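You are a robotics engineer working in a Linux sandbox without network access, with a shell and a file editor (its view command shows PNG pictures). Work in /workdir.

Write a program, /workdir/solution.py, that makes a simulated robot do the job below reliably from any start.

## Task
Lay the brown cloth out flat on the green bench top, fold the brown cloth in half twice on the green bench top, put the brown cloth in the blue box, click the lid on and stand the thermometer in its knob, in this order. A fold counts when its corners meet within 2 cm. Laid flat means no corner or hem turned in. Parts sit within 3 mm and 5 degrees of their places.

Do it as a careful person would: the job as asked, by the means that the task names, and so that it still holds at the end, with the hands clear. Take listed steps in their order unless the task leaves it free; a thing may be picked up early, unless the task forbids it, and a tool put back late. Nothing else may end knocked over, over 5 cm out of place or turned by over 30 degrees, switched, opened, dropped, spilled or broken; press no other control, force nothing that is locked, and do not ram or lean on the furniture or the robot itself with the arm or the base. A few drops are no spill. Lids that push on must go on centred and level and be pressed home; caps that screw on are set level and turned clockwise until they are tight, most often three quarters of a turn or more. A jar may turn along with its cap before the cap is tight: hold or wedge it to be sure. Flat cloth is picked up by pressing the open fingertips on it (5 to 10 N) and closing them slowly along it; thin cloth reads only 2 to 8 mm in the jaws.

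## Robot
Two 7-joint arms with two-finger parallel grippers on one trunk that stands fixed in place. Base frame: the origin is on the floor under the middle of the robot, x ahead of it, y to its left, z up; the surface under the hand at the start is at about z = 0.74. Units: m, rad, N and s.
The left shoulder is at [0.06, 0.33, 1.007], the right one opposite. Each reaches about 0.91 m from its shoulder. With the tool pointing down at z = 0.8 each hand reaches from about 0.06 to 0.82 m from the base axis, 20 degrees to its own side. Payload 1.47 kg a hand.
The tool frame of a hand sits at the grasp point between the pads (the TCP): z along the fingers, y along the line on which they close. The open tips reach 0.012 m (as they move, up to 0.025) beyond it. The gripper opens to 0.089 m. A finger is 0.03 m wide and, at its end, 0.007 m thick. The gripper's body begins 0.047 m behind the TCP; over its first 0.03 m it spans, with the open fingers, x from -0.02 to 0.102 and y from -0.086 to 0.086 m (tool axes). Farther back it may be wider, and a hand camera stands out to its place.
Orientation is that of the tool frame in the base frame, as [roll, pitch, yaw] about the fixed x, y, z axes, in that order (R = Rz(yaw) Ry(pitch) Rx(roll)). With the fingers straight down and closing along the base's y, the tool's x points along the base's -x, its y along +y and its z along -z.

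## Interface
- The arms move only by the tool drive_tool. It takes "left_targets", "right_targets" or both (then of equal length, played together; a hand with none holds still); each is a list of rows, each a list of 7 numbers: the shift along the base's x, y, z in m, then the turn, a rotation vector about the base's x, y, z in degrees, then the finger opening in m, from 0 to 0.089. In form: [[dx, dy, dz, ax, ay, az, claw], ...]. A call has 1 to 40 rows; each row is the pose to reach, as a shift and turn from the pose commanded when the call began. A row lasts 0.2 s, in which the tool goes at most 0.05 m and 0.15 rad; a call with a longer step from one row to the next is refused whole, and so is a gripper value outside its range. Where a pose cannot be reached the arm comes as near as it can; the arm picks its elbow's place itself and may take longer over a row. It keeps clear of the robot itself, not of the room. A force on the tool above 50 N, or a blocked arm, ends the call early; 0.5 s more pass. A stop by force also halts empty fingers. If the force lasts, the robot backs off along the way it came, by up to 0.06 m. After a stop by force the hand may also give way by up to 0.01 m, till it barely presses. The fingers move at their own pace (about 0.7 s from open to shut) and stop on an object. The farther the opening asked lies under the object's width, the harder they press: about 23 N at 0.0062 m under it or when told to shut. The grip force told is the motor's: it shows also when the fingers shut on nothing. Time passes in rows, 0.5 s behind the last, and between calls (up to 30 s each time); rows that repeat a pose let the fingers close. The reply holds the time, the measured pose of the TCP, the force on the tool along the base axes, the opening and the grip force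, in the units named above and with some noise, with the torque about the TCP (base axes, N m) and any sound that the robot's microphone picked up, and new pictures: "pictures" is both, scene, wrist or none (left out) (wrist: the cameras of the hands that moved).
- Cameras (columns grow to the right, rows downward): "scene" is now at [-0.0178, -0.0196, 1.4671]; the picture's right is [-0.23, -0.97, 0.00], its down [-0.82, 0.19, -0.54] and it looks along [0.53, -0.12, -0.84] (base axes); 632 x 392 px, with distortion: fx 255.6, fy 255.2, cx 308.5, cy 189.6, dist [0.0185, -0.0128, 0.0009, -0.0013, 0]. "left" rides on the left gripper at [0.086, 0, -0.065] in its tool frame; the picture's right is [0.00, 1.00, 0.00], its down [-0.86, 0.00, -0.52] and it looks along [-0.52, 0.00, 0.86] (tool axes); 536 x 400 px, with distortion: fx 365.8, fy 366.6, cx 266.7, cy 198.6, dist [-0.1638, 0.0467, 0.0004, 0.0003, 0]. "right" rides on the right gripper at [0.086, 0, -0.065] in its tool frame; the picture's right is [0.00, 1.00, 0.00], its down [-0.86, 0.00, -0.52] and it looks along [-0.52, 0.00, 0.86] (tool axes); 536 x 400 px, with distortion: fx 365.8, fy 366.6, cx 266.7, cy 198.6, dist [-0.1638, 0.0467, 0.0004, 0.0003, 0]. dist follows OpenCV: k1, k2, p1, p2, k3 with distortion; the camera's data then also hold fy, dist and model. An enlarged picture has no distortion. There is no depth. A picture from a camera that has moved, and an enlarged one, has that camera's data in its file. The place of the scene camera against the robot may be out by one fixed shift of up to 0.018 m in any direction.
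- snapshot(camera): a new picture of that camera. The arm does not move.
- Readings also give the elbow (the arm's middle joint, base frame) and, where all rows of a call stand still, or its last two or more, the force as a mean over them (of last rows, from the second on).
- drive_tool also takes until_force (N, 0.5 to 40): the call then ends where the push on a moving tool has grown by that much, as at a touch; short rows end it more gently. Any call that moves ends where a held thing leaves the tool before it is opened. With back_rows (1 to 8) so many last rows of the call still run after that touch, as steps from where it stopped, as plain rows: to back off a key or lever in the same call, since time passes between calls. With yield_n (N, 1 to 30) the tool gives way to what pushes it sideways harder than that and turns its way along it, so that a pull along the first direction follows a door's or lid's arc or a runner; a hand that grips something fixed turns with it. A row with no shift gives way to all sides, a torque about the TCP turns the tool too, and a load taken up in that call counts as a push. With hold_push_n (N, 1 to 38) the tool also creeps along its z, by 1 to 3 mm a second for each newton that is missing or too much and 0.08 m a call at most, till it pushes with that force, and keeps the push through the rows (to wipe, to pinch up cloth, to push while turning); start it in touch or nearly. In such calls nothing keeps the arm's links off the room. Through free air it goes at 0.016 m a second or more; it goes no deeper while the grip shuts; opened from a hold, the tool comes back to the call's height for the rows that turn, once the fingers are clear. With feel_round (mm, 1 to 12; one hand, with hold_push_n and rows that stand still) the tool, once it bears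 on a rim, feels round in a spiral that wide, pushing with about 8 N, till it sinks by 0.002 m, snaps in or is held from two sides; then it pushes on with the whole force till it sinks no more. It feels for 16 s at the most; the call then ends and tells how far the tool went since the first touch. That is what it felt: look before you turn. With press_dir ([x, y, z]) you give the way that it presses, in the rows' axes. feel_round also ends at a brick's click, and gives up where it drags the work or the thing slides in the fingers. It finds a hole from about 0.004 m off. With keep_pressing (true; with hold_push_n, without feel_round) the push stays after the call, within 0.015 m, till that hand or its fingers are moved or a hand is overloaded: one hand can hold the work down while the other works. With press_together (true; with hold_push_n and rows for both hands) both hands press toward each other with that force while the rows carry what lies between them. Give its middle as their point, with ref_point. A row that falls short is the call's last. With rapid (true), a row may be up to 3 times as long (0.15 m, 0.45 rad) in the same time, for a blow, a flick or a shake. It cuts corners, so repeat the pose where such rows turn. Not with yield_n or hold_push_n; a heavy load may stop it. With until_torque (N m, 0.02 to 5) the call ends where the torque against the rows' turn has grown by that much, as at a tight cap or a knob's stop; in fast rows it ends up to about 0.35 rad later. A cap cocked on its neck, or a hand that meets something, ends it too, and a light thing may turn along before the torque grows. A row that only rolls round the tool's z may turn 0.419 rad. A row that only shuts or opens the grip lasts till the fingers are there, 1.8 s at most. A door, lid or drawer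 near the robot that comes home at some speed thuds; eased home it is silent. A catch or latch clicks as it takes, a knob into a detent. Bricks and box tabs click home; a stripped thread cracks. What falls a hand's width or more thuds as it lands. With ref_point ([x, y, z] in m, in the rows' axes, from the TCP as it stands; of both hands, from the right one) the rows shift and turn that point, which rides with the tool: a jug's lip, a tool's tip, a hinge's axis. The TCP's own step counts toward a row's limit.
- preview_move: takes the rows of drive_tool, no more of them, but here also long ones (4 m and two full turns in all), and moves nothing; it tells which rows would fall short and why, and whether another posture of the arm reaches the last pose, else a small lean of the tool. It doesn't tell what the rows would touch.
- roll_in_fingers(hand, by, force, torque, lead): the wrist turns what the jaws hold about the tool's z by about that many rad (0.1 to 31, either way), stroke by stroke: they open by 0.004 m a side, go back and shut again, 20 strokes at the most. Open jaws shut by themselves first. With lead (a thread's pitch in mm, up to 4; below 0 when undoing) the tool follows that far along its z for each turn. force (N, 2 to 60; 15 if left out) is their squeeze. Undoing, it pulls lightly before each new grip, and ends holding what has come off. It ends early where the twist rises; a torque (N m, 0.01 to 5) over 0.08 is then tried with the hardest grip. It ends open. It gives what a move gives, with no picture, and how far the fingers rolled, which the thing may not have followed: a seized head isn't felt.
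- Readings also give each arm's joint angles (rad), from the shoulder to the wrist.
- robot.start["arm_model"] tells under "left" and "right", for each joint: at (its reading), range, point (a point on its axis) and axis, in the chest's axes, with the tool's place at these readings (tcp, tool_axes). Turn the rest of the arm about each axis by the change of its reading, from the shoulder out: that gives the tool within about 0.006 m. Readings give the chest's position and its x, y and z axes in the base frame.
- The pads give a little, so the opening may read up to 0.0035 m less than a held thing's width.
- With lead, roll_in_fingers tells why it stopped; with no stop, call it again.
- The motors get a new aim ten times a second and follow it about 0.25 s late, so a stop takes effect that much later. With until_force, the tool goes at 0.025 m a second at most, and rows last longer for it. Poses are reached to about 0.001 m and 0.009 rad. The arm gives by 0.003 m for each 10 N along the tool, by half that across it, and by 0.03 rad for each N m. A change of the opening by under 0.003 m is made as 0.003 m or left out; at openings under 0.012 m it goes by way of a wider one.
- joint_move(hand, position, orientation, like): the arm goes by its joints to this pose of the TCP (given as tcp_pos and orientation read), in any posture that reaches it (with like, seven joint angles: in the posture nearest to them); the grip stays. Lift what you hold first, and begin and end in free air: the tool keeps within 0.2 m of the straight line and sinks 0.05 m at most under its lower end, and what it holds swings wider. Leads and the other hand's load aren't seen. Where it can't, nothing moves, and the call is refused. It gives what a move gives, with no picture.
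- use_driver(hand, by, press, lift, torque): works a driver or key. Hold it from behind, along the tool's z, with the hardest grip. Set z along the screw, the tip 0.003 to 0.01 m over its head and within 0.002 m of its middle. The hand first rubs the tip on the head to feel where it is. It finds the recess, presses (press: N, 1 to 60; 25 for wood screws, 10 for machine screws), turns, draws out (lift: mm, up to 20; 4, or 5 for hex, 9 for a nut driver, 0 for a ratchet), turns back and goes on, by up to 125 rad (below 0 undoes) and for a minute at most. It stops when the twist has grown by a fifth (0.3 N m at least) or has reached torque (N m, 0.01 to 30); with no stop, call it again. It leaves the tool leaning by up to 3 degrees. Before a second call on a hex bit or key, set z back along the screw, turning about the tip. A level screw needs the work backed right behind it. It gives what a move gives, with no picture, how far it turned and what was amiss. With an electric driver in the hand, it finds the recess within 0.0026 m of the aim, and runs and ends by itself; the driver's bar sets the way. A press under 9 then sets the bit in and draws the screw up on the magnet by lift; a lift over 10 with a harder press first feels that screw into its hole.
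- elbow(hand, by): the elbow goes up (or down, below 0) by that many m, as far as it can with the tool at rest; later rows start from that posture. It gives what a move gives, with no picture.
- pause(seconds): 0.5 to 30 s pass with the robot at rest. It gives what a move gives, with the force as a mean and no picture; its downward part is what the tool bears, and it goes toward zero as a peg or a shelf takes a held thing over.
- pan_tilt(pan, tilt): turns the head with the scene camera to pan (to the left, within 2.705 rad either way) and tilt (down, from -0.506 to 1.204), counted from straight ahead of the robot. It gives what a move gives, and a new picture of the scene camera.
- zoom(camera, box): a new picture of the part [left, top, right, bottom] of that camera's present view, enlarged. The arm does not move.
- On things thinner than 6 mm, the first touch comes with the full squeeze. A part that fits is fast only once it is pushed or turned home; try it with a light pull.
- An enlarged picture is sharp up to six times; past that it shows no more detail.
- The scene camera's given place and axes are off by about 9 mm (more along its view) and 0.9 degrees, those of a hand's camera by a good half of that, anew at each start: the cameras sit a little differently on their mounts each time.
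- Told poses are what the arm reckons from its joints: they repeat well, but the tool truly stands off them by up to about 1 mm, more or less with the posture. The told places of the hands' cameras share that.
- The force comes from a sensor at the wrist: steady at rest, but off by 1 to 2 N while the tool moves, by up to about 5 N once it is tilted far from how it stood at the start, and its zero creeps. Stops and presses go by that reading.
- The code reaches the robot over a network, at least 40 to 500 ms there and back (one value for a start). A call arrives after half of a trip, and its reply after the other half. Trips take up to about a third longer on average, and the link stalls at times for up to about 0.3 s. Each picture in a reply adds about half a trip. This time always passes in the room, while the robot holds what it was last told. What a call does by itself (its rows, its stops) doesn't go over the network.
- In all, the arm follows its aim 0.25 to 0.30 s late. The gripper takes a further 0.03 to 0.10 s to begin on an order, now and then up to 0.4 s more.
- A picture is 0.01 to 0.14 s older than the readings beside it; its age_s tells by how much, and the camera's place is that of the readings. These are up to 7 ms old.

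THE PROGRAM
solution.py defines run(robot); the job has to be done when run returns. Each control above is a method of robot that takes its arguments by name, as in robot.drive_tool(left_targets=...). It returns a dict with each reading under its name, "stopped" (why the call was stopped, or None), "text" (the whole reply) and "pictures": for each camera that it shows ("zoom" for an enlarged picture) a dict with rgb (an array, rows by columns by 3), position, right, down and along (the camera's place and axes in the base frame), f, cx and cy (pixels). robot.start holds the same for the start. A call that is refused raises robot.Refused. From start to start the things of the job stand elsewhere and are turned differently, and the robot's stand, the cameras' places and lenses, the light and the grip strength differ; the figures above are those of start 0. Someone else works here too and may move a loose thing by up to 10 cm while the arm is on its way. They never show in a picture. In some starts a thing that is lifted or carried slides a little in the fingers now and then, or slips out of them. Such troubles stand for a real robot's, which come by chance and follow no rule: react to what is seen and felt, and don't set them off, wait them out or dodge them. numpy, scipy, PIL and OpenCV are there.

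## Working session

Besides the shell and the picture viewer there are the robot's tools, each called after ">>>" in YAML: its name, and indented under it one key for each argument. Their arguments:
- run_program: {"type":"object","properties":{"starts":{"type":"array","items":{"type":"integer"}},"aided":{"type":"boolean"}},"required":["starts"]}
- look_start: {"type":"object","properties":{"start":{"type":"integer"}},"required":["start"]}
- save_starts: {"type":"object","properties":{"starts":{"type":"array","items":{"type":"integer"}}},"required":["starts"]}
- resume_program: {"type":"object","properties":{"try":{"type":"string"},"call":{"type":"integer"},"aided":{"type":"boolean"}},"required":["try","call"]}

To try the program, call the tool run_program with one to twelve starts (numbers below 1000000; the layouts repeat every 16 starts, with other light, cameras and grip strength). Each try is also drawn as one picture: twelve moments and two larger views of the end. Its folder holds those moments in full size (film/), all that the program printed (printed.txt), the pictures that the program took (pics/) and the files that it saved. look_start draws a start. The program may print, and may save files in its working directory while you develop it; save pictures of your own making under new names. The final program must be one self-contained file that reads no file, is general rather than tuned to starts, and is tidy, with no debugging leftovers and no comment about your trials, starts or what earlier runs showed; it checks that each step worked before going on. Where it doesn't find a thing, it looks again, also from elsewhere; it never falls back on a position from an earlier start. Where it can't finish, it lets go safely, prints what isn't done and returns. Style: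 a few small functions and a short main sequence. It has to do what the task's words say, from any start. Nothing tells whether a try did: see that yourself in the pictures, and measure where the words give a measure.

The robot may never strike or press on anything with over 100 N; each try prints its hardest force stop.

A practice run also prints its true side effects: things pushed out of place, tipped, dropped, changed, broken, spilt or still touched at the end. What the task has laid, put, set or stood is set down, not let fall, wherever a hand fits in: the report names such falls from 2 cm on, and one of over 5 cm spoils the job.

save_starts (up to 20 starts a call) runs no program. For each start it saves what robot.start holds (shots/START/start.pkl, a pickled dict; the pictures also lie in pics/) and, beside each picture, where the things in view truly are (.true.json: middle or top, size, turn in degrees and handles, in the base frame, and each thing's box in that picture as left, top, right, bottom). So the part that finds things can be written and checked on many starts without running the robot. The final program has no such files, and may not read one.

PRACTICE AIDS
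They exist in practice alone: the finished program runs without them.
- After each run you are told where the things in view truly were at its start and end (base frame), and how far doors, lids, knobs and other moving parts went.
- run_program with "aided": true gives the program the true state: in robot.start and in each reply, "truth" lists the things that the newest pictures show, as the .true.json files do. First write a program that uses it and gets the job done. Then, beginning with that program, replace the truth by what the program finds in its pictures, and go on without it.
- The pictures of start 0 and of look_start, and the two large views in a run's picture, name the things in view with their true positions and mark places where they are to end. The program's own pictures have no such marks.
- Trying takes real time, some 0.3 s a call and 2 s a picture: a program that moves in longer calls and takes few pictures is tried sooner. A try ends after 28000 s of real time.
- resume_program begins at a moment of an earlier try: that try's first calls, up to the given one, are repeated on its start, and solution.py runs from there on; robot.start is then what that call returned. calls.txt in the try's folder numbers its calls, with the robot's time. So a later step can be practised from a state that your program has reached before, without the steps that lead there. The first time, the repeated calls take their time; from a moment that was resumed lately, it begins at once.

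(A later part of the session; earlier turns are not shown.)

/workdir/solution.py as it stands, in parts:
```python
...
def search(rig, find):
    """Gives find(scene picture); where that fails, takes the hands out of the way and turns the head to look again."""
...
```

```bash
cd /workdir; grep -v "STATE\|PREVIEW" runs/054_start22/log.txt | tail -62 | cut -c1-250; cat runs/054_start22/printed.txt | tail
```

```text
STAGE -1 real 2025
   tucked [176, -94, -3, 85] [0.002 0.017 0.003 0.003] [0. 1. 0. 0.] scraped [180]
plans [(-3.41, array([0.3791, 0.242 ]), array([0.6509, 0.2156]), -84, True), (-1.85, array([0.6509, 0.2156]), array([ 0.6286, -0.0481]), 4, True), (-0.91, array([ 0.6286, -0.0481]), array([ 0.3616, -0.0123]), 97, True)]
   TAKE {'right': (array([0.6509, 0.2156]), 0.036, -86), 'left': (array([0.3791, 0.242 ]), 0.036, -85)} True
[312] go<hover<spread_once  t=727.8 | l [0.3788, 0.2419, 0.8046] y127 l[0, 0] F[0.2, -0.2, 0.5] w0.0355 | r [0.6426, 0.2088, 0.8076] y-141 l[19, 15] F[0.1, 0.0, -1.0] w0.0365
[313] look<hover<spread_once snapshot t=727.8 taken
   stray 0
   TRUE cloth hover  0.94 0.754 d [316, 311, 318, 315, 457, 435]
[314] go<pinch<spread_once  t=729.4 | l [0.3795, 0.2426, 0.7699] y127 l[0, 0] F[0.1, 0.0, 0.1] w0.0355 | r [0.644, 0.2089, 0.7738] y-141 l[19, 15] F[0.1, 0.3, -0.5] w0.0365
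[315] press<pinch<spread_once  t=731.6 | l [0.3809, 0.2421, 0.7659] y127 l[0, 0] F[-1.1, -0.5, 7.9] w0.0359 | r [0.6448, 0.2106, 0.7701] y-141 l[19, 15] F[-1.0, -0.9, 7.7] w0.0365
[316] press<pinch<spread_once  t=734.1 | l [0.3894, 0.2348, 0.7667] y127 l[1, 0] F[0.5, -0.1, 2.2] w0.0068 | r [0.6377, 0.2033, 0.7707] y-141 l[19, 15] F[-0.1, 0.2, 0.5] w0.0061 stops so far: 1, the hardest at 50 N stopped in row 10 (left hand): the 
[317] pinch<spread_once<pack_cloth  t=735.4 | l [0.389, 0.2346, 0.7862] y127 l[1, 0] F[1.5, -0.2, 0.2] w0.0025 | r [0.6362, 0.204, 0.7904] y-141 l[19, 15] F[-1.2, 0.4, -0.6] w0.0015 stops so far: 1, the hardest at 50 N
[318] go<pinch<spread_once  t=736.9 | r [0.6263, 0.1944, 0.7734] y-141 l[19, 15] F[0.0, 0.0, -0.2] w0.042 stops so far: 1, the hardest at 50 N
[319] press<pinch<spread_once  t=739.0 | r [0.6286, 0.1962, 0.7693] y-141 l[20, 16] F[-1.5, -1.5, 10.1] w0.0428 stops so far: 1, the hardest at 50 N
[320] press<pinch<spread_once  t=741.6 | r [0.6289, 0.1974, 0.7702] y-141 l[19, 16] F[-1.1, -0.1, 9.5] w0.0021 stops so far: 1, the hardest at 50 N
[321] pinch<spread_once<pack_cloth  t=742.9 | r [0.6268, 0.1944, 0.7786] y-141 l[19, 15] F[-0.4, 0.2, -0.4] w0.0021 stops so far: 1, the hardest at 50 N
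[322] go<through<lift  t=749.5 | l [0.2651, 0.1952, 1.0805] y42 l[0, 0] F[0.2, 0.0, 0.1] w0.0025 | r [0.2562, -0.0245, 1.0803] y-227 l[0, 0] F[0.2, 0.2, -0.8] w0.0021 stops so far: 1, the hardest at 50 N
[323] tauten<lay_out<spread_once  t=751.7 | l [0.2652, 0.2107, 1.08] y42 l[0, 0] F[0.0, -1.4, 0.1] w0.0025 | r [0.2549, -0.0395, 1.0804] y-227 l[0, 0] F[0.1, 1.6, -1.0] w0.0021 stops so far: 1, the hardest at 50 N stopped in row 7 (left hand): FORCE
half 0.12309742088801645
[324] go<through<lay_out  t=758.0 | l [0.6203, 0.2081, 0.776] y41 l[0, 0] F[0.2, -0.5, 0.2] w0.0025 | r [0.6114, -0.0384, 0.7759] y-227 l[0, 0] F[0.3, 0.4, -0.6] w0.0021 stops so far: 1, the hardest at 50 N
[325] go<smooth_out<spread_once  t=760.5 | l [0.6355, 0.2204, 0.7659] y41 l[0, 0] F[-0.3, -2.6, 0.7] w0.0355 | r [0.6249, -0.0528, 0.7667] y-227 l[0, 0] F[-0.3, 2.1, 1.7] w0.0359 stops so far: 1, the hardest at 50 N
   smooth [np.float64(1.7), np.float64(0.7)]
[326] go<smooth_out<spread_once  t=762.0 | l [0.6357, 0.2214, 0.8258] y41 l[0, 0] F[-0.1, -0.2, 0.0] w0.0359 | r [0.6245, -0.0531, 0.8255] y-227 l[0, 0] F[0.1, 0.2, -1.0] w0.0355 stops so far: 1, the hardest at 50 N
[327] park<pack_cloth<persist  t=767.0 | l [0.3494, 0.4395, 1.1006] y90 l[0, 0] F[0.2, -0.4, 0.2] w0.0887 q[0.5, -0.7, -0.6, 2.2, -0.4, 1.6, -1.5] | r [0.3501, -0.4407, 1.0999] y-90 l[0, 0] F[0.0, 0.0, -0.5] w0.0887 q[0.6, -0.8, -0.6, 2.1, -0.4, 1.7,
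[328] look<search<see_cloth snapshot t=767.0 taken
[329] zoom<find<search zoom t=767.0 3.68 times
   TRUE cloth  [[0.401, 0.29, 0.743], [0.282, 0.458, 0.81], [0.316, 0.464, 1.124], [0.287, 0.431, 0.813]] 0.16 1.124 d [216, 315, 314, 194, 427, 27]
   SEEN sides [0.2027 0.556  0.1693 0.3762] blunt 0.0791 dent 0.0706 bulge 0.0217 area 0.598 boxed 0.00
STAGE -1 real 2165
plans [(11.89, array([0.2975, 0.4819]), array([0.3864, 0.3269]), -29, False), (12.01, array([0.3286, 0.4678]), array([0.3864, 0.3269]), -22, False), (16.82, array([0.3286, 0.4678]), array([0.4164, 0.3945]), -50, False)]
   TAKE {'left': (array([0.2975, 0.4819]), 0.04, -27), 'right': (array([0.3864, 0.3269]), 0.036, -66)} False
[331] go<hover<spread_once  t=773.3 | l [0.298, 0.4821, 0.8047] y28 l[0, 0] F[0.3, -0.3, 0.2] w0.0395 | r [0.388, 0.3227, 0.8069] y-70 l[-4, 11] F[-0.2, 0.7, -0.8] w0.0359 stops so far: 1, the hardest at 50 N
[332] look<hover<spread_once snapshot t=773.3 taken
   stray 1258
   TRUE cloth hover  0.24 0.816 d [213, 278, 149, 209, 238, 139]
FAILED the cloth has been moved
[333] park<pack_cloth<persist  t=778.2 | l [0.35, 0.4401, 1.0995] y90 l[0, 0] F[0.2, -0.2, -0.2] w0.0887 q[0.5, -0.7, -0.6, 2.2, -0.4, 1.6, -1.5] | r [0.3501, -0.4398, 1.1005] y-90 l[0, 0] F[-0.3, 0.4, -1.1] w0.0883 q[0.6, -0.8, -0.6, 2.1, -0.4, 1.7,
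[334] look<search<see_cloth snapshot t=778.2 taken
[335] zoom<find<search zoom t=778.2 3.72 times
   TRUE cloth  [[0.399, 0.295, 0.741], [0.268, 0.487, 0.812], [0.316, 0.463, 1.125], [0.277, 0.442, 0.813]] 0.15 1.125 d [243, 317, 315, 204, 427, 45]
   SEEN sides [0.1958 0.5556 0.1808 0.365 ] blunt 0.0815 dent 0.0806 bulge 0.0272 area 0.575 boxed 0.00
STAGE -1 real 2216
plans [(14.01, array([0.3091, 0.5079]), array([0.3827, 0.3307]), -22, False), (14.87, array([0.338 , 0.4765]), array([0.3827, 0.3307]), -17, False), (15.71, array([0.536 , 0.7563]), array([0.3981, 0.4267]), 22, True)]
[336] go<draw_out<fetch  t=781.2 | l [0.3851, 0.324, 0.8748] y109 l[0, 0] F[0.7, 0.1, 0.1] w0.0401 stops so far: 1, the hardest at 50 N
[337] draw_out<fetch<spread_once  t=786.2 | l [0.3851, 0.3239, 0.7754] y109 l[0, 0] F[0.8, -0.7, 1.5] w0.0401 stops so far: 1, the hardest at 50 N stopped in row 11 (left hand): FORCE
[338] go<pinch<draw_out  t=787.9 | l [0.3857, 0.3237, 0.7799] y109 l[0, 0] F[0.4, -0.5, 0.1] w0.0401 stops so far: 1, the hardest at 50 N
[339] press<pinch<draw_out  t=790.0 | l [0.3859, 0.3229, 0.7742] y109 l[0, 0] F[-0.9, -0.9, 7.8] w0.0405 stops so far: 1, the hardest at 50 N
[340] press<pinch<draw_out  t=797.3 | l [0.3863, 0.3225, 0.7767] y108 l[0, 0] F[0.2, -1.9, 8.0] w0.0065 stops so far: 1, the hardest at 50 N
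[341] pinch<draw_out<fetch  t=798.6 | l [0.3846, 0.3239, 0.794] y108 l[0, 0] F[0.4, -0.3, -0.1] w0.0047 stops so far: 1, the hardest at 50 N
[342] trail_out<draw_out<fetch  t=800.3 | r [0.3506, -0.4394, 1.1007] y-90 l[0, 0] F[-0.1, 0.7, -1.1] w0.03 stops so far: 1, the hardest at 50 N
[343] park<trail_out<draw_out  t=802.0 | r [0.3495, -0.4405, 1.0997] y-90 l[0, 0] F[-0.2, 0.2, -1.1] w0.0887 q[0.6, -0.8, -0.6, 2.1, -0.4, 1.7, -1.5] stops so far: 1, the hardest at 50 N
[344] go<through<trail_out  t=810.7 | l [0.3851, -0.0175, 0.839] y109 l[3, 0] F[0.1, -0.1, -0.4] w0.0044 stops so far: 1, the hardest at 50 N
[345] go<through<trail_out  t=812.0 | l [0.3392, -0.0652, 0.7811] y109 l[0, 0] F[0.6, 0.3, 3.0] w0.0047 stops so far: 1, the hardest at 50 N
[346] go<slip_off<trail_out  t=813.5 | l [0.3384, -0.0649, 0.7802] y109 l[0, 0] F[0.3, -0.4, 0.8] w0.0177 stops so far: 1, the hardest at 50 N
[347] slip_off<trail_out<draw_out  t=815.4 | l [0.3239, -0.0798, 0.831] y109 l[0, 0] F[0.4, -0.3, 0.0] w0.0177 stops so far: 1, the hardest at 50 N
[348] park<pack_cloth<persist  t=819.7 | l [0.351, 0.4389, 1.0998] y90 l[0, 0] F[0.4, -0.3, -0.1] w0.0887 q[0.7, -0.8, -0.7, 2.1, -0.5, 1.7, -1.4] | r [0.3502, -0.4401, 1.1001] y-90 l[0, 0] F[-0.1, 0.6, -1.2] w0.0887 q[0.6, -0.8, -0.6, 2.1, -0.4, 1.7
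[349] look<search<see_cloth snapshot t=819.7 taken
[350] zoom<find<search zoom t=819.7 3.83 times
   TRUE cloth  [[0.257, 0.384, 0.687], [0.29, 0.487, 0.809], [0.314, 0.463, 1.124], [0.3, 0.47, 0.815]] 0.1 1.124 d [163, 316, 309, 160, 447, 20]
   SEEN sides [0.0635 0.4263 0.1007 0.5233] blunt 0.0228 dent 0.0129 bulge 0.0294 area 0.315 boxed 0.00
FAILED the cloth does not come out neat
[351] park<persist  t=822.0 | l [0.3499, 0.441, 1.0998] y90 l[0, 0] F[0.4, -0.2, -0.2] w0.0887 q[0.7, -0.8, -0.7, 2.1, -0.5, 1.7, -1.4] | r [0.3501, -0.4402, 1.1001] y-90 l[0, 0] F[0.1, 0.6, -1.5] w0.0887 q[0.6, -0.8, -0.6, 2.1, -0.4, 1.7, -1.5] stop
Trouble: the cloth does not come out neat
Not done: folding and packing the cloth; clicking the lid on; standing the thermometer in the knob
```

View /workdir/runs/054_start22/film.png

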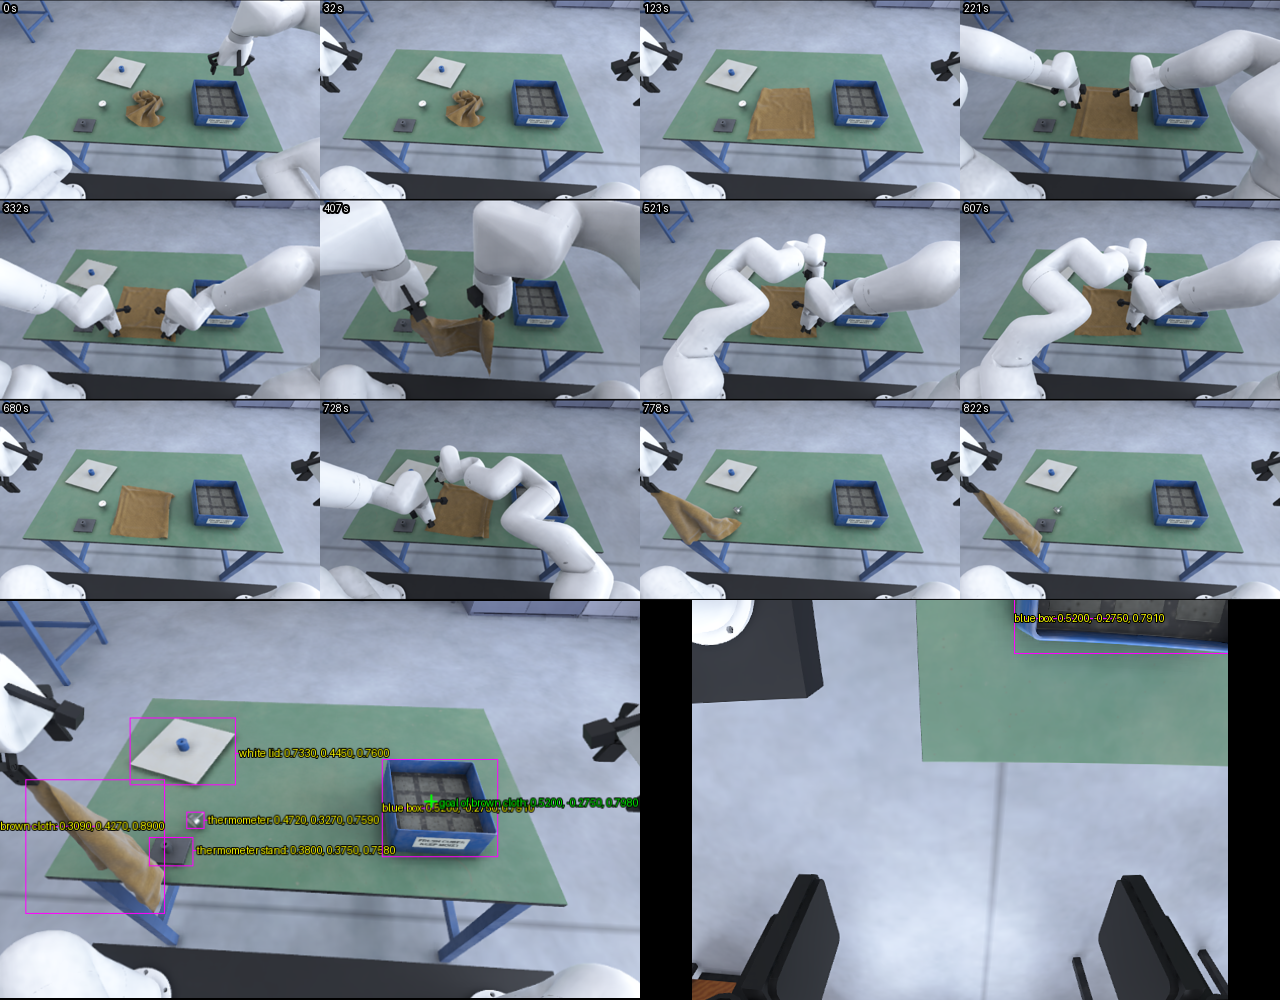

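```bash
cd /workdir; cat dev/lid.py dev/thermo.py; sed -n 1,145p dev/vision.py
```

```text
# ------------------------------------------------------------------ taking and setting down rigid things

def look_from(rig, hand, path):
    rig.go({hand: path}, rest=2, pictures="wrist")
    return View(rig.last["pictures"][hand], hand, rig.mounts[hand])


def carried(pose, place, goal, turn=0.0):
    """The pose that brings a thing held at this place to the goal, turned about the vertical."""
    spin = Rot.from_euler("z", turn, degrees=True)
    return Pose(at(goal, 0) + spin.apply(pose.pos - at(place, 0)), pose.yaw + turn,
                spin.apply(at(pose.lean, 0))[:2], pose.grip)


def shut_on(rig, hand, pose, width):
    rig.go({hand: pose.but(grip=0.0)}, rest=1)
    if abs(rig.width(hand) + 0.001 - width) > 0.004:
        raise Failed("the %s hand did not get hold" % hand)
    return pose.but(grip=0.0)


def seize(rig, hand, grip, shift_seen, width):
    """Takes a last look from just above the grip, comes down by feel and shuts; gives the holding pose."""
    rig.go({hand: above(hand, grip)}, step=0.048)
    shift = shift_seen(look_from(rig, hand, grip.moved(0.05 * UP)))
    if np.linalg.norm(shift) > 0.007:
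        raise Failed("the thing to be taken has moved")
    grip = grip.moved(at(shift, 0))
    rig.move({hand: [grip.moved(0.04 * UP), grip]}, step=0.01, until_force=5)
    short = rig.pose(hand).pos[2] - grip.pos[2]
    if short > 0.004:
        raise Failed("the fingers come down on something")
    return shut_on(rig, hand, grip.moved(max(short, 0) * UP), width)


def set_down(rig, hand, pose, opening):
    """Lowers what the hand holds till it touches, near this pose, and opens the fingers."""
    rig.go({hand: pose.moved(0.014 * UP)}, step=0.02)
    rig.move({hand: pose.moved(-0.006 * UP)}, step=0.002, until_force=2.5)
    rig.go({hand: rig.pose(hand).but(grip=opening)}, rest=1)


def withdraw(rig, hand):
    rig.go({hand: rig.pose(hand).moved(0.07 * UP)}, step=0.025)


def push_down(rig, force, rows=8, **options):
    """Presses with the right hand where it stands; gives the height of its TCP afterwards."""
    rig.call("drive_tool", right_targets=[[0.0] * 7] * rows, hold_push_n=force, **options)
    return rig.pose("right").pos[2]


# ------------------------------------------------------------------ the lid

KNOB = 0.032
SEATED = BENCH + BOX_RIM - LID_PLUG      # the height of the lid's foot on the closed box


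def see_knob(view, place, foot=BENCH):
    """Where the knob of a lid whose foot is at this height stands in a hand's picture."""
    knob = lambda p: rings(at(p, foot), [(LID_PLATE, KNOB / 2), (LID_HEIGHT - 0.0005, KNOB / 2)])
    near = view.region(slab(np.r_[place[:2], 0], 0.08, foot, foot + LID_HEIGHT))
    points = edge_points(view, largest(view.mask("blue") & near, 400, "knob"), (-1, 0, 0.3))
    found, misfit = fit_shape(knob, [(view, points)], place)
    dbg("   KNOB", found[:2], "%.2f" % misfit, dbg_true("lid"))  #DBG
    if misfit > 2.6:
        raise Failed("the knob does not look as it should")
    return found[:2]


def take_lid(rig, world, hand):
    """Grips the knob square to the lid's edges, leaning about the closing line if the reach calls for it."""
    tips = at(world.lid, BENCH + LID_PLATE + 0.004)
    lean = 1.3 * np.linalg.norm(reach_lean(hand, tips))
    yaw = wrist_yaw(hand, heading(tips[:2] - SHOULDER[hand]) + 180) if lean else 110 * SIDE[hand]
    yaw += wrapped(world.lid[2] - yaw, 90)
    grip = leaning(tips + (0.012 + 0.015 * np.sin(np.radians(lean))) * UP, yaw, lean, 0.06, 0.01)
    return seize(rig, hand, grip, lambda view: see_knob(view, world.lid) - world.lid[:2], KNOB)


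def shift_lid(rig, world, place):
    """Carries the lid low over the bench with the left hand and sets it down at a new place."""
    swept = np.vstack([solid("lid", p) for p in (world.lid, place)])
    lift = UP * (0.016 if all(gap(swept, o) > 0.02 for o in small_things(rig, world)) else 0.06)
    grip = take_lid(rig, world, "left")
    goal = carried(grip, world.lid, place, wrapped(place[2] - world.lid[2], 90))
    rig.go({"left": [grip.moved(lift), goal.moved(lift)]}, step=0.03)
    set_down(rig, "left", goal, 0.06)
    withdraw(rig, "left")
    rig.park("left")
    locate(rig, world, "lid")


def lid_askew(rig, world, foot):
    """By how many degrees the lid, held over the box, is turned against it in the scene camera."""
    view = rig.zoom(rig.look("scene"), solid("lid", world.box, 0.04, foot))
    contour = largest(view.mask("white") & view.region(solid("lid", world.box, 0.03, foot)), 400, "lid")
    place, misfit = fit_shape(lambda p: solid("lid", p, 0, foot), [(view, edge_points(view, contour, (1, 0, 0), "green"))],
                              world.box, [world.box[2]])
    dbg("   ASKEW", place - world.box, "%.2f" % misfit, dbg_true("lid"), dbg_true("box")); dbg_save("askew", [view])  #DBG
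    return wrapped(place[2] - world.box[2], 90) if misfit < 2.6 else 0.0


def click_home(rig, seat):
    """Lowers the lid on the box and presses it; feels round first if it stays on the rim. Tells whether it clicked."""
    heard = len(rig.sounds)
    rig.move({"right": seat.moved(-0.003 * UP)}, step=0.002, until_force=5)
    if push_down(rig, 10, 4) > seat.pos[2] + 0.006:
        push_down(rig, 12, 2, feel_round=6)
    for force in (28, 38):
        depth = seat.pos[2] - push_down(rig, force)
        dbg("   pressed", depth, dbg_true("lid"), dbg_true("box"), rig.sounds[heard:])  #DBG
        if any("snap" in sound or "click" in sound for sound in rig.sounds[heard:]):
            return True
    return False


def close_box(rig, world):
    """Brings the lid within the right hand's reach, sets it on the box and presses it home."""
    locate(rig, world, "box")
    locate(rig, world, "lid")
    if stretch_of("right", world.lid) > 0.68:
        shift_lid(rig, world, np.r_[world.middle - [0, 0.03], world.box[2]])
    grip = take_lid(rig, world, "right")
    seat = carried(grip, grip.pos, world.box, wrapped(world.box[2] - world.lid[2], 90)).moved((SEATED - BENCH) * UP)
    over = seat.moved(0.025 * UP)
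    rig.go({"right": [grip.but(pos=at(grip.pos, over.pos[2])), over]}, rest=1)
    for _ in range(2):
        askew = lid_askew(rig, world, SEATED + 0.025)
        seat.yaw -= askew * (abs(askew) > 0.7)
        rig.go({"right": seat.moved(0.02 * UP)})
        if click_home(rig, seat):
            rig.go({"right": rig.pose("right").but(grip=0.06)}, rest=1)
            withdraw(rig, "right")
            world.lid = world.box
            return
        rig.go({"right": seat.moved(0.025 * UP)}, step=0.01, rest=1)
    rig.go({"right": grip.but(pos=at(grip.pos, over.pos[2]))})
    set_down(rig, "right", grip, 0.06)
    raise Failed("the lid does not click on")

# ------------------------------------------------------------------ the thermometer

DIAL, STEM_END = 0.04, 0.033      # the dial's width; from the dial's middle to the stem's end
FACE = [(-0.0065, 0.0194)]
BACK = [(0.0065, 0.02), (STEM_END, 0.002)]
FLANK = [(-0.007, 0.0188), (0.007, 0.018), (STEM_END, 0.002)]     # its sides mirror the bench and look narrower
# For each tilt of the stem from straight down in which it can rest: the height of the dial's middle, and what shows.
RESTS = {0: (STEM_END, FACE), 57: (0.0206, FLANK), 90: (0.02, FLANK), 180: (0.007, BACK)}


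def stem_frame(tilt, way):
    return Rot.from_euler("yz", [180 - tilt, way], degrees=True)


def strange(view, world, near=None, within=0.0):
    """The mask of what is on the bench besides cloth, box, lid and stand."""
    stand = np.vstack([solid("stand", world.stand, 0.004), rings(at(world.stand, BENCH), [(0.036, 0.016)])])
    mask = bench_mask(view, world, near, within) & ~view.mask("green") & ~grown(view.mask("brown"), 2)
    for points, bright in ((stand, view.mask("white")), (solid("box", world.box, 0.012), False),
                           (solid("lid", world.lid, 0.006), False)):
        if near is None or gap(points, near) < within + 0.05:
            mask &= ~view.region(points) | bright
    return grown(grown(mask & (view.bright > 0.45), -1), 1)


def spot_thermometer(scene, world):
    for contour in blobs(strange(scene, world), 12):
        middle, radius = cv2.minEnclosingCircle(np.float32(scene.on_plane(contour, BENCH + 0.025)))
        if 0.012 < radius < 0.05:
            return np.array(middle)
    raise Failed("the thermometer is not in view")


def hull_points(view, mask):
    hull = cv2.convexHull(largest(mask, 400, "thermometer"))
    return view.flat(blobs(cv2.fillConvexPoly(np.zeros(mask.shape, np.uint8), hull, 1))[0][::3])


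def see_thermometer(views, world, near, tilts=RESTS):
    """How the thermometer rests in a hand's pictures: the dial's middle, the stem's tilt and the way it points."""
    masks = [strange(view, world, near, 0.07) for view in views]
    whites = [grown(grown(mask & view.mask("white"), -2), 2) for view, mask in zip(views, masks)]
    fits = []
    for tilt in (t for t in tilts if t or all(blobs(white, 400) for white in whites)):
        height, profile = RESTS[tilt]
        sightings = [(view, hull_points(view, mask)) for view, mask in zip(views, masks if tilt else whites)]
        guess = views[0].on_plane(largest(masks[0], 400, "thermometer"), BENCH + height).mean(0)
        for foot in [BENCH] + [BENCH + SOLIDS["stand"][2]] * bool(gap(guess, solid("stand", world.stand)) < 0.01):
            place, misfit = fit_shape(lambda p: rings(at(p, foot + height), profile, stem_frame(tilt, p[2])),
                                      sightings, guess, range(0, 360, 45 if tilt % 180 else 360), noise=2.0)
            fits.append(SimpleNamespace(middle=at(place, foot + height), tilt=tilt, way=place[2], misfit=misfit))
    best = min(fits, key=lambda fit: fit.misfit, default=None)
    if best: dbg("   TH", best.middle, best.tilt, int(best.way), [(f.tilt, round(float(f.misfit), 2)) for f in fits], dbg_true("thermometer"))  #DBG
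    if not best or best.misfit > 2.6:
        raise Failed("the thermometer does not look as it should")
    return best


def small_things(rig, world):
    """The outlines of the stand and the thermometer."""
    locate(rig, world, "stand")
    world.thermometer = search(rig, lambda scene: spot_thermometer(scene, world))
    return solid("stand", world.stand), rings(at(world.thermometer, BENCH), [(0, 0.03)])


def find_thermometer(rig, world, hand=None):
    """Looks at the thermometer from two sides with the hand that is to take it."""
    near = search(rig, lambda scene: spot_thermometer(scene, world))
    hand = hand or ("right" if stretch_of("right", near) < 0.68 and near[1] < world.middle[1] + 0.1 else "left")
    views = [look_from(rig, hand, eye_pose(hand, at(near, BENCH + 0.03), 0.2, yaw * SIDE[hand])) for yaw in (45, 165)]
    dbg_save("th", views)  #DBG
    return hand, see_thermometer(views, world, near)


def dial_depth(tilt):
    """How far beyond the TCP the dial's middle is taken."""
    return 0.0215 if tilt == 180 else 0.009


def take_thermometer(rig, world, hand, seen, lean=0):
    """Grips the dial by its rim, the hand turned to where it has room, the camera over the face if it lies askew."""
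    post, knob = (rings(at(p, 0), [(0, KNOB / 2)]) for p in (world.stand, world.lid))

    def cost(grip):
        fingers, body = slab(np.r_[seen.middle[:2], grip.yaw], (0.03, 0.085), 0), footprint(grip)
        pairs = [(fingers, post), (body, solid("box", world.box, 0.005))]
        pairs += [(fingers, solid("stand", world.stand)), (fingers, solid("lid", world.lid))] * (seen.tilt > 0)
        pairs += [(body, post), (body, knob)] * bool(lean)
        twist = abs(grip.yaw - 170 * SIDE[hand])
        return (sum(max(0, 0.008 - gap(*pair)) for pair in pairs) * 1000 + max(0, twist - 125)
                + (abs(wrapped(grip.yaw - seen.way)) if seen.tilt % 180 else twist) / 180)

    yaws = (seen.way, seen.way + 180) if seen.tilt % 180 else range(0, 360, 10)
    depth = dial_depth(seen.tilt) - 0.012 * np.sin(np.radians(-lean))
    grip = min((leaning(seen.middle, wrist_yaw(hand, yaw), lean, 0.062, depth) for yaw in yaws), key=cost)
    shift = lambda view: see_thermometer([view], world, seen.middle, [seen.tilt]).middle[:2] - seen.middle[:2]
    return seize(rig, hand, grip, shift, DIAL)


def move_thermometer(rig, world, hand, seen, place, upright):
    """Carries the thermometer to a free place; if asked, tips it there toward standing on its stem."""
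    lean = -20 if upright and seen.tilt == 180 else 0
    grip = take_thermometer(rig, world, hand, seen, lean)
    depth = (seen.middle - grip.pos) @ grip.rot.apply(UP)
    upright = upright and (seen.tilt % 180 == 0 or abs(wrapped(grip.yaw - seen.way)) < 90)
    yaw = (168 if upright else 90) * SIDE[hand]
    pose = lambda tilt, lean, depth, grip=0.0: leaning(at(place, BENCH + RESTS[tilt][0]), yaw, lean, grip, depth)
    goal = pose(seen.tilt, lean, depth)
    rig.go({hand: [p.but(pos=at(p.pos, goal.pos[2] + 0.055)) for p in (grip, goal)]}, step=0.035)
    if upright and seen.tilt == 180:
        rig.go({hand: pose(90, 60, depth).moved(0.04 * UP)})
        set_down(rig, hand, pose(90, 60, depth), 0.047)
        rig.go({hand: [pose(90, angle, 0.012, 0.047) for angle in (45, 20, 0, -27)]})
        dbg(dbg_true("thermometer"))  #DBG
        rig.go({hand: shut_on(rig, hand, pose(90, -27, 0.012), DIAL).moved(0.035 * UP)}, step=0.02)
        goal = pose(0, 63, 0.012)
    elif upright:
        goal = pose(57, 33, depth) if seen.tilt == 90 else pose(0, seen.tilt, depth)
    rig.go({hand: goal.moved(0.03 * UP)})
    set_down(rig, hand, goal, 0.062)
    withdraw(rig, hand)
    rig.park(hand)


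def covered(view, place):
    """Whether something hides the top of the knob on the closed box."""
    return view.mask("blue")[view.region(rings(at(place, SEATED + LID_HEIGHT), [(0, 0.006)]))].mean() < 0.5


def feed_stem(rig, world, grip):
    """Takes the upright thermometer over the box and feeds its stem into the knob; tells whether it went in."""
    over = lambda place: grip.but(pos=at(place, grip.pos[2] + SEATED - BENCH + LID_HEIGHT))
    aside = over(world.box[:2] + 0.05 * direction(grip.yaw)).moved(0.02 * UP)
    rig.go({"right": grip.but(pos=at(grip.pos, aside.pos[2]))})
    world.lid = np.r_[see_knob(look_from(rig, "right", aside), world.box, SEATED), world.box[2]]
    touch = over(world.lid)
    for _ in range(2):
        rig.go({"right": touch.moved(0.014 * UP)}, step=0.015)
        rig.move({"right": touch.moved(-0.028 * UP)}, step=0.003, until_force=4)
        if push_down(rig, 8, 6) > touch.pos[2] - 0.012:
            push_down(rig, 10, 2, feel_round=6)
        sunk = touch.pos[2] - push_down(rig, 12, 5)
        dbg("   sunk", sunk, dbg_true("thermometer"), dbg_true("lid"))  #DBG
        if sunk > 0.012:
            return True
    return False


def stand_in_knob(rig, world):
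    """Stands the thermometer up within the right hand's reach, takes it by the dial and sets it into the knob."""
    for _ in range(4):
        hand, seen = find_thermometer(rig, world)
        if hand == "right" and seen.tilt == 0:
            break
        move_thermometer(rig, world, hand, seen, world.middle, upright=True)
    else:
        raise Failed("the thermometer does not stay upright")
    grip = take_thermometer(rig, world, "right", seen)
    if not feed_stem(rig, world, grip):
        rig.go({"right": [p.but(pos=at(p.pos, 0.95)) for p in (rig.pose("right"), grip)]}, step=0.025)
        set_down(rig, "right", grip, 0.062)
        raise Failed("the stem does not find the bore")
    rig.go({"right": rig.pose("right").but(grip=0.062)}, rest=1)
    withdraw(rig, "right")
    if not covered(look_from(rig, "right", eye_pose("right", at(world.lid, SEATED + LID_HEIGHT), 0.2, grip.yaw)), world.lid):
        raise Failed("the thermometer did not stay in the knob")

# ------------------------------------------------------------------ pictures

class View:
    """A picture with its camera; `mount` (shift, then turn, in camera axes) corrects the camera's told place."""

    def __init__(self, picture, camera, mount=np.zeros(6)):
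        self.camera, self.rgb = camera, np.asarray(picture["rgb"])
        self.told = np.array(picture["position"], float), Rot.from_matrix(
            np.column_stack([picture[k] for k in ("right", "down", "along")])).as_matrix()
        f = picture["f"]
        self.lens = np.array([[f, 0, picture["cx"]], [0, picture.get("fy", f), picture["cy"]], [0, 0, 1.0]])
        self.dist = np.array(picture.get("dist", np.zeros(5)), float)
        self.correct(mount)
        smooth = cv2.GaussianBlur(self.rgb.astype(np.float32), (0, 0), 0.9) + 4
        red, blue = np.log(smooth[..., 0] / smooth[..., 1]), np.log(smooth[..., 2] / smooth[..., 1])
        greenish = (red < -0.1) & (blue < 0.02) & (red + blue < -0.25) & (smooth[..., 1] > 40)
        bench = np.median(smooth[greenish], axis=0) if greenish.mean() > 0.01 else np.array([105, 137, 118.0])
        self.red, self.blue = red - np.log(bench[0] / bench[1]), blue - np.log(bench[2] / bench[1])
        self.bright = smooth[..., 1] / bench[1]

    def correct(self, mount):
        pos, axes = self.told
        self.pos, self.axes = pos + axes @ mount[:3], axes @ Rot.from_rotvec(mount[3:]).as_matrix()

    def mask(self, colour):
        red, blue, bright = self.red, self.blue, self.bright
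        return {"green": (abs(red) < 0.12) & (abs(blue) < 0.16) & (bright > 0.3),
                "blue": (blue > 0.3) & (blue - red > 0.3),
                "brown": (red > 0.22) & (red - blue > 0.3) & (bright > 0.1),
                "dark": (red > 0.1) & (blue > 0.05) & (abs(red - blue) < 0.25) & (bright < 0.85),
                "white": (red > 0.12) & (abs(red - blue - 0.1) < 0.22) & (bright > 1.0)}[colour]

    def flat(self, pixels):
        """Pixels as points of the undistorted picture plane at distance 1."""
        pixels = np.asarray(pixels, float).reshape(-1, 1, 2)
        return cv2.undistortPointsIter(pixels, self.lens, self.dist, None, None, (3, 20, 1e-8)).reshape(-1, 2)

    def project(self, points):
        local = (np.atleast_2d(points) - self.pos) @ self.axes
        return local[:, :2] / np.maximum(local[:, 2:], 0.01)

    def through_lens(self, flat):
        rays = np.column_stack([np.clip(flat, -1.4, 1.4), np.ones(len(flat))])
        return cv2.projectPoints(rays, np.zeros(3), np.zeros(3), self.lens, self.dist)[0].reshape(-1, 2)

    def pixels(self, points):
        return self.through_lens(self.project(points))

    def on_plane(self, pixels, z):
        """Where the rays through these pixels meet the level plane at height z, as x and y."""
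        flat = self.flat(pixels)
        rays = np.column_stack([flat, np.ones(len(flat))]) @ self.axes.T
        return (self.pos + rays * ((z - self.pos[2]) / np.minimum(rays[:, 2:], -1e-3)))[:, :2]

    def region(self, points):
        """The mask of the pixels that the hull of these points covers."""
        hull = cv2.convexHull(np.float32(self.project(points)))[:, 0]
        rim = self.through_lens(np.linspace(hull, np.roll(hull, -1, 0), 100, axis=1).reshape(-1, 2))
        return cv2.fillPoly(np.zeros(self.rgb.shape[:2], np.uint8), [rim.round().astype(np.int32)], 1) > 0


def grown(mask, by):
    kernel = cv2.getStructuringElement(cv2.MORPH_ELLIPSE, (2 * abs(by) + 1,) * 2)
    return (cv2.dilate if by > 0 else cv2.erode)(mask.astype(np.uint8), kernel) > 0


def blobs(mask, least=20):
    """The outer contours of a mask, the largest first."""
    found = cv2.findContours(mask.astype(np.uint8), cv2.RETR_EXTERNAL, cv2.CHAIN_APPROX_NONE)[0]
    return [c[:, 0] for c in sorted(found, key=cv2.contourArea, reverse=True) if cv2.contourArea(c) >= least]


def sharpen(view, contour, weights):
    """Moves contour points along their normals to where the weighted colour falls off outward."""
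    tangent = (np.roll(contour, -4, 0) - np.roll(contour, 4, 0)).astype(float)
    outward = tangent[:, ::-1] * [1, -1] / np.maximum(np.linalg.norm(tangent, axis=1, keepdims=True), 1e-6)
    outward *= np.sign(cv2.contourArea(contour, oriented=True))
    steps = np.arange(-3, 3.6, 0.5)
    where = (contour[:, None] + outward[:, None] * steps[:, None]).astype(np.float32)
    channel = cv2.GaussianBlur(view.rgb.astype(np.float32) @ np.float32(weights), (0, 0), 0.7)
    fall = np.maximum(-np.diff(cv2.remap(channel, where[..., 0], where[..., 1], cv2.INTER_LINEAR)), 0) ** 3 + 1e-6
    return contour + outward * (fall @ (steps[1:] - 0.25) / fall.sum(1))[:, None]


def largest(mask, least, name):
    """The contour of the mask's largest blob, small gaps closed."""
    found = blobs(grown(grown(mask, 2), -2), least)
    if not found:
        raise Failed("the %s is not where it was looked for" % name)
    return found[0]


def edge_points(view, contour, weights, beside=None):
    """The contour's sub-pixel points in the picture plane, where it lies next to the colour `beside`."""
    rows, columns = view.rgb.shape[:2]
    keep = (contour.min(1) > 4) & (contour[:, 0] < columns - 5) & (contour[:, 1] < rows - 5)
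    if beside:
        keep &= grown(grown(view.mask(beside), -2), 7)[contour[:, 1], contour[:, 0]]
    if keep.sum() < 30:
        raise Failed("too little of an outline shows")
    return view.flat(sharpen(view, contour, weights)[keep][::3])


def slab(place, size, *heights):
    """The corners of a rectangle or square at place (x, y, yaw in degrees), at each of these heights."""
    half = np.array([direction(place[2]), direction(place[2] + 90)]) * np.reshape(size, (-1, 1)) / 2
    return np.array([at(place[:2] + np.dot(signs, half), z) for z in heights
                     for signs in ((1, 1), (-1, 1), (-1, -1), (1, -1))])


def rings(centre, profile, frame=Rot.identity()):
    """Points round a turned shape, given as (height along the frame's z, radius) pairs."""
    circle = direction(np.arange(0, 360, 10)).T
    return centre + frame.apply(np.vstack([np.column_stack([r * circle, np.full(36, z)]) for z, r in profile]))


def outside(view, points, solid):
    """How far, in pixels, picture-plane points lie outside the silhouette of a convex solid."""
    shown = view.project(solid)
    hull = shown[cv2.convexHull(shown.astype(np.float32), returnPoints=False)[:, 0]]
    normals = (np.roll(hull, -1, 0) - hull)[:, ::-1] * [1, -1]
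    normals /= np.maximum(np.linalg.norm(normals, axis=1, keepdims=True), 1e-12)
    return (points @ normals.T - (hull * normals).sum(1)).max(1) * view.lens[0, 0]



def robust_fit(residuals, start, scale, noise=0.5):
    """The values that bring most residuals near zero, and the mean misfit that is left."""
    for loss, width in (("soft_l1", 5.0), ("cauchy", noise)):
        start = least_squares(residuals, start, loss=loss, f_scale=width, x_scale=scale, max_nfev=40).x
    return start, np.minimum(np.abs(residuals(start)), 4).mean()


def fit_shape(shape, sightings, guess, turns=(0,), noise=0.5):
    """The x, y and yaw for which the silhouette of shape(place) fits these (view, edge points), and the misfit."""
    residuals = lambda place: np.concatenate([outside(view, points, shape(place)) for view, points in sightings])
    fits = [robust_fit(residuals, np.r_[guess[:2], turn], [0.01, 0.01, 5], noise) for turn in turns]
    return min(fits, key=lambda fit: fit[1])


def gap(a, b):
    """The distance between two convex outlines, seen from above; below zero where they overlap."""
    ways = direction(np.arange(0, 360, 5))
    return ((np.atleast_2d(a)[:, :2] @ ways).min(0) - (np.atleast_2d(b)[:, :2] @ ways).max(0)).max()
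```

```bash
cd /workdir; cp -r dev /tmp/dev_bak12; grep -ho "diag=[0-9.]*" runs/*/solution.py | sort | uniq -c; grep -l "diag=0.0[0-2]\|diag=0.03[^7]" runs/*/solution.py | cut -c6-8 | uniq | tr '\n' ' '
cat > /tmp/f1.py <<'E'
import re,glob,ast,numpy as np
for d in sorted(glob.glob('/workdir/runs/05[1-4]_*')):
    L=open(d+'/log.txt').read().split('\n')[:5000]; st=None
    for i,l in enumerate(L):
        if l.startswith('STAGE'): st=int(l.split()[1])
        if 'TRUE cloth  [' in l: T=l
        m=re.search(r'SEEN sides \[(.*?)\](.*)',l)
        if m and st in(0,1):
            s=np.array(m[1].split(),float); dd=re.search(r' d (\[.*\])',T); nx=' '.join(x[:30] for x in L[i+1:i+4] if 'STAG' in x)
            if st==0: print(d[-11:],st,np.sort(s*1000).round(),m[2][:52],sorted(ast.literal_eval(dd[1]))[:2],nx)
            elif s.max()<0.25: print(d[-11:],st,np.sort(s*1000).round(),m[2][:52],max(ast.literal_eval(dd[1])),nx)
            st=None
E
python3 /tmp/f1.py
```

```text
      4 diag=0.034
    119 diag=0.037
024 051_start11 0 [160. 163. 330. 334.]  blunt 0.0045 dent 0.0039 bulge 0.0060 area 0.524 [6, 15] STAGE 1 real 621
051_start11 1 [163. 165. 167. 174.]  blunt 0.0073 dent 0.0061 bulge 0.0015 area 0.271 17 STAGE 2 real 799
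/051_start3 0 [161. 164. 327. 335.]  blunt 0.0082 dent 0.0070 bulge 0.0074 area 0.524 [8, 14] STAGE 1 real 555
/051_start3 1 [163. 164. 164. 171.]  blunt 0.0039 dent 0.0030 bulge 0.0015 area 0.267 12 STAGE 2 real 722
/051_start4 0 [162. 164. 331. 332.]  blunt 0.0056 dent 0.0054 bulge 0.0052 area 0.525 [7, 17] 
/051_start5 0 [161. 163. 330. 331.]  blunt 0.0074 dent 0.0066 bulge 0.0060 area 0.522 [12, 20] STAGE 1 real 591
/051_start5 1 [162. 165. 166. 167.]  blunt 0.0051 dent 0.0037 bulge 0.0008 area 0.265 15 STAGE 2 real 777
/051_start6 0 [161. 163. 328. 328.]  blunt 0.0052 dent 0.0039 bulge 0.0059 area 0.520 [4, 5] STAGE 1 real 377
/051_start6 1 [164. 164. 167. 167.]  blunt 0.0041 dent 0.0033 bulge 0.0011 area 0.266 14 STAGE 2 real 511
/051_start9 0 [162. 164. 329. 331.]  blunt 0.0066 dent 0.0055 bulge 0.0065 area 0.526 [8, 13] STAGE 1 real 1009
/051_start9 1 [163. 166. 170. 174.]  blunt 0.0065 dent 0.0052 bulge 0.0022 area 0.276 15 
052_start11 0 [162. 162. 330. 330.]  blunt 0.0041 dent 0.0032 bulge 0.0077 area 0.521 [6, 8] STAGE 1 real 1207
052_start11 1 [160. 163. 166. 169.]  blunt 0.0041 dent 0.0031 bulge 0.0014 area 0.265 15 
/052_start4 0 [162. 163. 331. 332.]  blunt 0.0050 dent 0.0040 bulge 0.0056 area 0.526 [7, 7] STAGE 1 real 717
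/052_start4 1 [164. 164. 168. 168.]  blunt 0.0045 dent 0.0033 bulge 0.0011 area 0.268 10 STAGE 2 real 850
/052_start5 0 [158. 161. 327. 334.]  blunt 0.0039 dent 0.0028 bulge 0.0090 area 0.516 [6, 6] STAGE 1 real 956
/052_start5 1 [164. 166. 168. 169.]  blunt 0.0047 dent 0.0034 bulge 0.0009 area 0.270 10 STAGE 2 real 1086
/052_start6 0 [162. 165. 329. 330.]  blunt 0.0071 dent 0.0043 bulge 0.0050 area 0.526 [5, 8] 
/052_start7 0 [160. 163. 329. 329.]  blunt 0.0054 dent 0.0038 bulge 0.0055 area 0.519 [5, 24] STAGE 1 real 952
/052_start7 1 [162. 163. 165. 169.]  blunt 0.0060 dent 0.0042 bulge 0.0017 area 0.265 273 STAGE 2 real 1089
/052_start9 0 [161. 162. 329. 330.]  blunt 0.0047 dent 0.0034 bulge 0.0059 area 0.520 [8, 14] STAGE 1 real 900
/052_start9 1 [164. 165. 165. 176.]  blunt 0.0054 dent 0.0035 bulge 0.0017 area 0.273 22 STAGE 2 real 1044
/053_start0 0 [162. 163. 328. 334.]  blunt 0.0067 dent 0.0057 bulge 0.0045 area 0.523 [8, 10] STAGE 1 real 1146
053_start12 0 [163. 164. 330. 332.]  blunt 0.0078 dent 0.0058 bulge 0.0059 area 0.525 [9, 10] STAGE 1 real 1061
053_start14 0 [160. 165. 326. 327.]  blunt 0.0075 dent 0.0064 bulge 0.0065 area 0.515 [11, 11] STAGE 1 real 995
053_start14 1 [165. 165. 170. 174.]  blunt 0.0096 dent 0.0071 bulge 0.0048 area 0.275 27 
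053_start15 0 [162. 162. 328. 332.]  blunt 0.0056 dent 0.0043 bulge 0.0058 area 0.523 [8, 10] STAGE 1 real 1106
053_start15 1 [164. 164. 165. 167.]  blunt 0.0039 dent 0.0026 bulge 0.0010 area 0.266 140 
/053_start2 0 [162. 165. 325. 337.]  blunt 0.0087 dent 0.0059 bulge 0.0075 area 0.526 [11, 12] STAGE 1 real 717
/053_start3 0 [157. 164. 323. 330.]  blunt 0.0071 dent 0.0047 bulge 0.0069 area 0.513 [9, 12] STAGE 1 real 898
/053_start3 1 [163. 164. 164. 166.]  blunt 0.0029 dent 0.0021 bulge 0.0033 area 0.265 13 STAGE 2 real 1012
/053_start4 0 [161. 162. 328. 333.]  blunt 0.0054 dent 0.0036 bulge 0.0069 area 0.522 [5, 9] STAGE 1 real 459
/053_start4 1 [165. 167. 170. 171.]  blunt 0.0083 dent 0.0074 bulge 0.0034 area 0.275 17 STAGE 2 real 697
/053_start6 0 [162. 163. 326. 329.]  blunt 0.0054 dent 0.0042 bulge 0.0062 area 0.520 [8, 12] STAGE 1 real 618
/053_start6 1 [164. 165. 165. 169.]  blunt 0.0049 dent 0.0032 bulge 0.0017 area 0.268 24 STAGE 2 real 735
054_start20 0 [156. 176. 325. 335.]  blunt 0.0086 dent 0.0010 bulge 0.0077 area 0.534 bo [11, 32] STAGE -1 real 481
054_start20 0 [161. 162. 324. 325.]  blunt 0.0045 dent 0.0010 bulge 0.0059 area 0.515 bo [6, 7] STAGE 1 real 1102
054_start20 1 [163. 164. 165. 166.]  blunt 0.0049 dent 0.0007 bulge 0.0019 area 0.265 bo 13    STAGGER 0.01345362404707371 STAGE 2 real 1213
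054_start21 0 [161. 163. 319. 333.]  blunt 0.0094 dent 0.0012 bulge 0.0068 area 0.514 bo [76, 133] STAGE 1 real 604
054_start21 1 [163. 163. 166. 169.]  blunt 0.0053 dent 0.0006 bulge 0.0021 area 0.267 bo 213    STAGGER 0.02061552812808830 STAGE 2 real 762
054_start21 0 [156. 166. 326. 335.]  blunt 0.0118 dent 0.0020 bulge 0.0088 area 0.517 bo [311, 314] STAGE 1 real 1928
054_start22 0 [167. 177. 327. 328.]  blunt 0.0037 dent 0.0007 bulge 0.0055 area 0.552 bo [24, 33] STAGE -1 real 694
054_start25 0 [165. 175. 325. 330.]  blunt 0.0050 dent 0.0023 bulge 0.0067 area 0.544 bo [19, 33] STAGE -1 real 1061
054_start25 0 [156. 175. 326. 339.]  blunt 0.0127 dent 0.0029 bulge 0.0048 area 0.535 bo [11, 35] STAGE -1 real 1271
054_start25 0 [161. 162. 326. 329.]  blunt 0.0022 dent 0.0019 bulge 0.0052 area 0.519 bo [5, 7] STAGE 1 real 1665
054_start25 1 [164. 164. 164. 166.]  blunt 0.0042 dent 0.0003 bulge 0.0014 area 0.264 bo 14    STAGGER 0.02137755832643195 STAGE 2 real 1860
054_start26 0 [161. 164. 318. 337.]  blunt 0.0114 dent 0.0026 bulge 0.0135 area 0.516 bo [15, 28] STAGE 1 real 957
054_start26 1 [160. 170. 172. 183.]  blunt 0.0214 dent 0.0028 bulge 0.0053 area 0.282 bo 37 STAGE -1 real 1085
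054_start26 0 [157. 177. 325. 336.]  blunt 0.0116 dent 0.0019 bulge 0.0067 area 0.536 bo [8, 36] STAGE -1 real 2017
054_start27 0 [173. 174. 324. 334.]  blunt 0.0106 dent 0.0036 bulge 0.0044 area 0.554 bo [27, 31] STAGE -1 real 701
054_start29 0 [160. 162. 331. 336.]  blunt 0.0060 dent 0.0017 bulge 0.0065 area 0.527 bo [13, 16] STAGE 1 real 1081
054_start29 1 [161. 166. 166. 180.]  blunt 0.0081 dent 0.0008 bulge 0.0028 area 0.274 bo 29 STAGE -1 real 1301
054_start29 0 [157. 165. 327. 336.]  blunt 0.0083 dent 0.0009 bulge 0.0044 area 0.521 bo [10, 13] 
```

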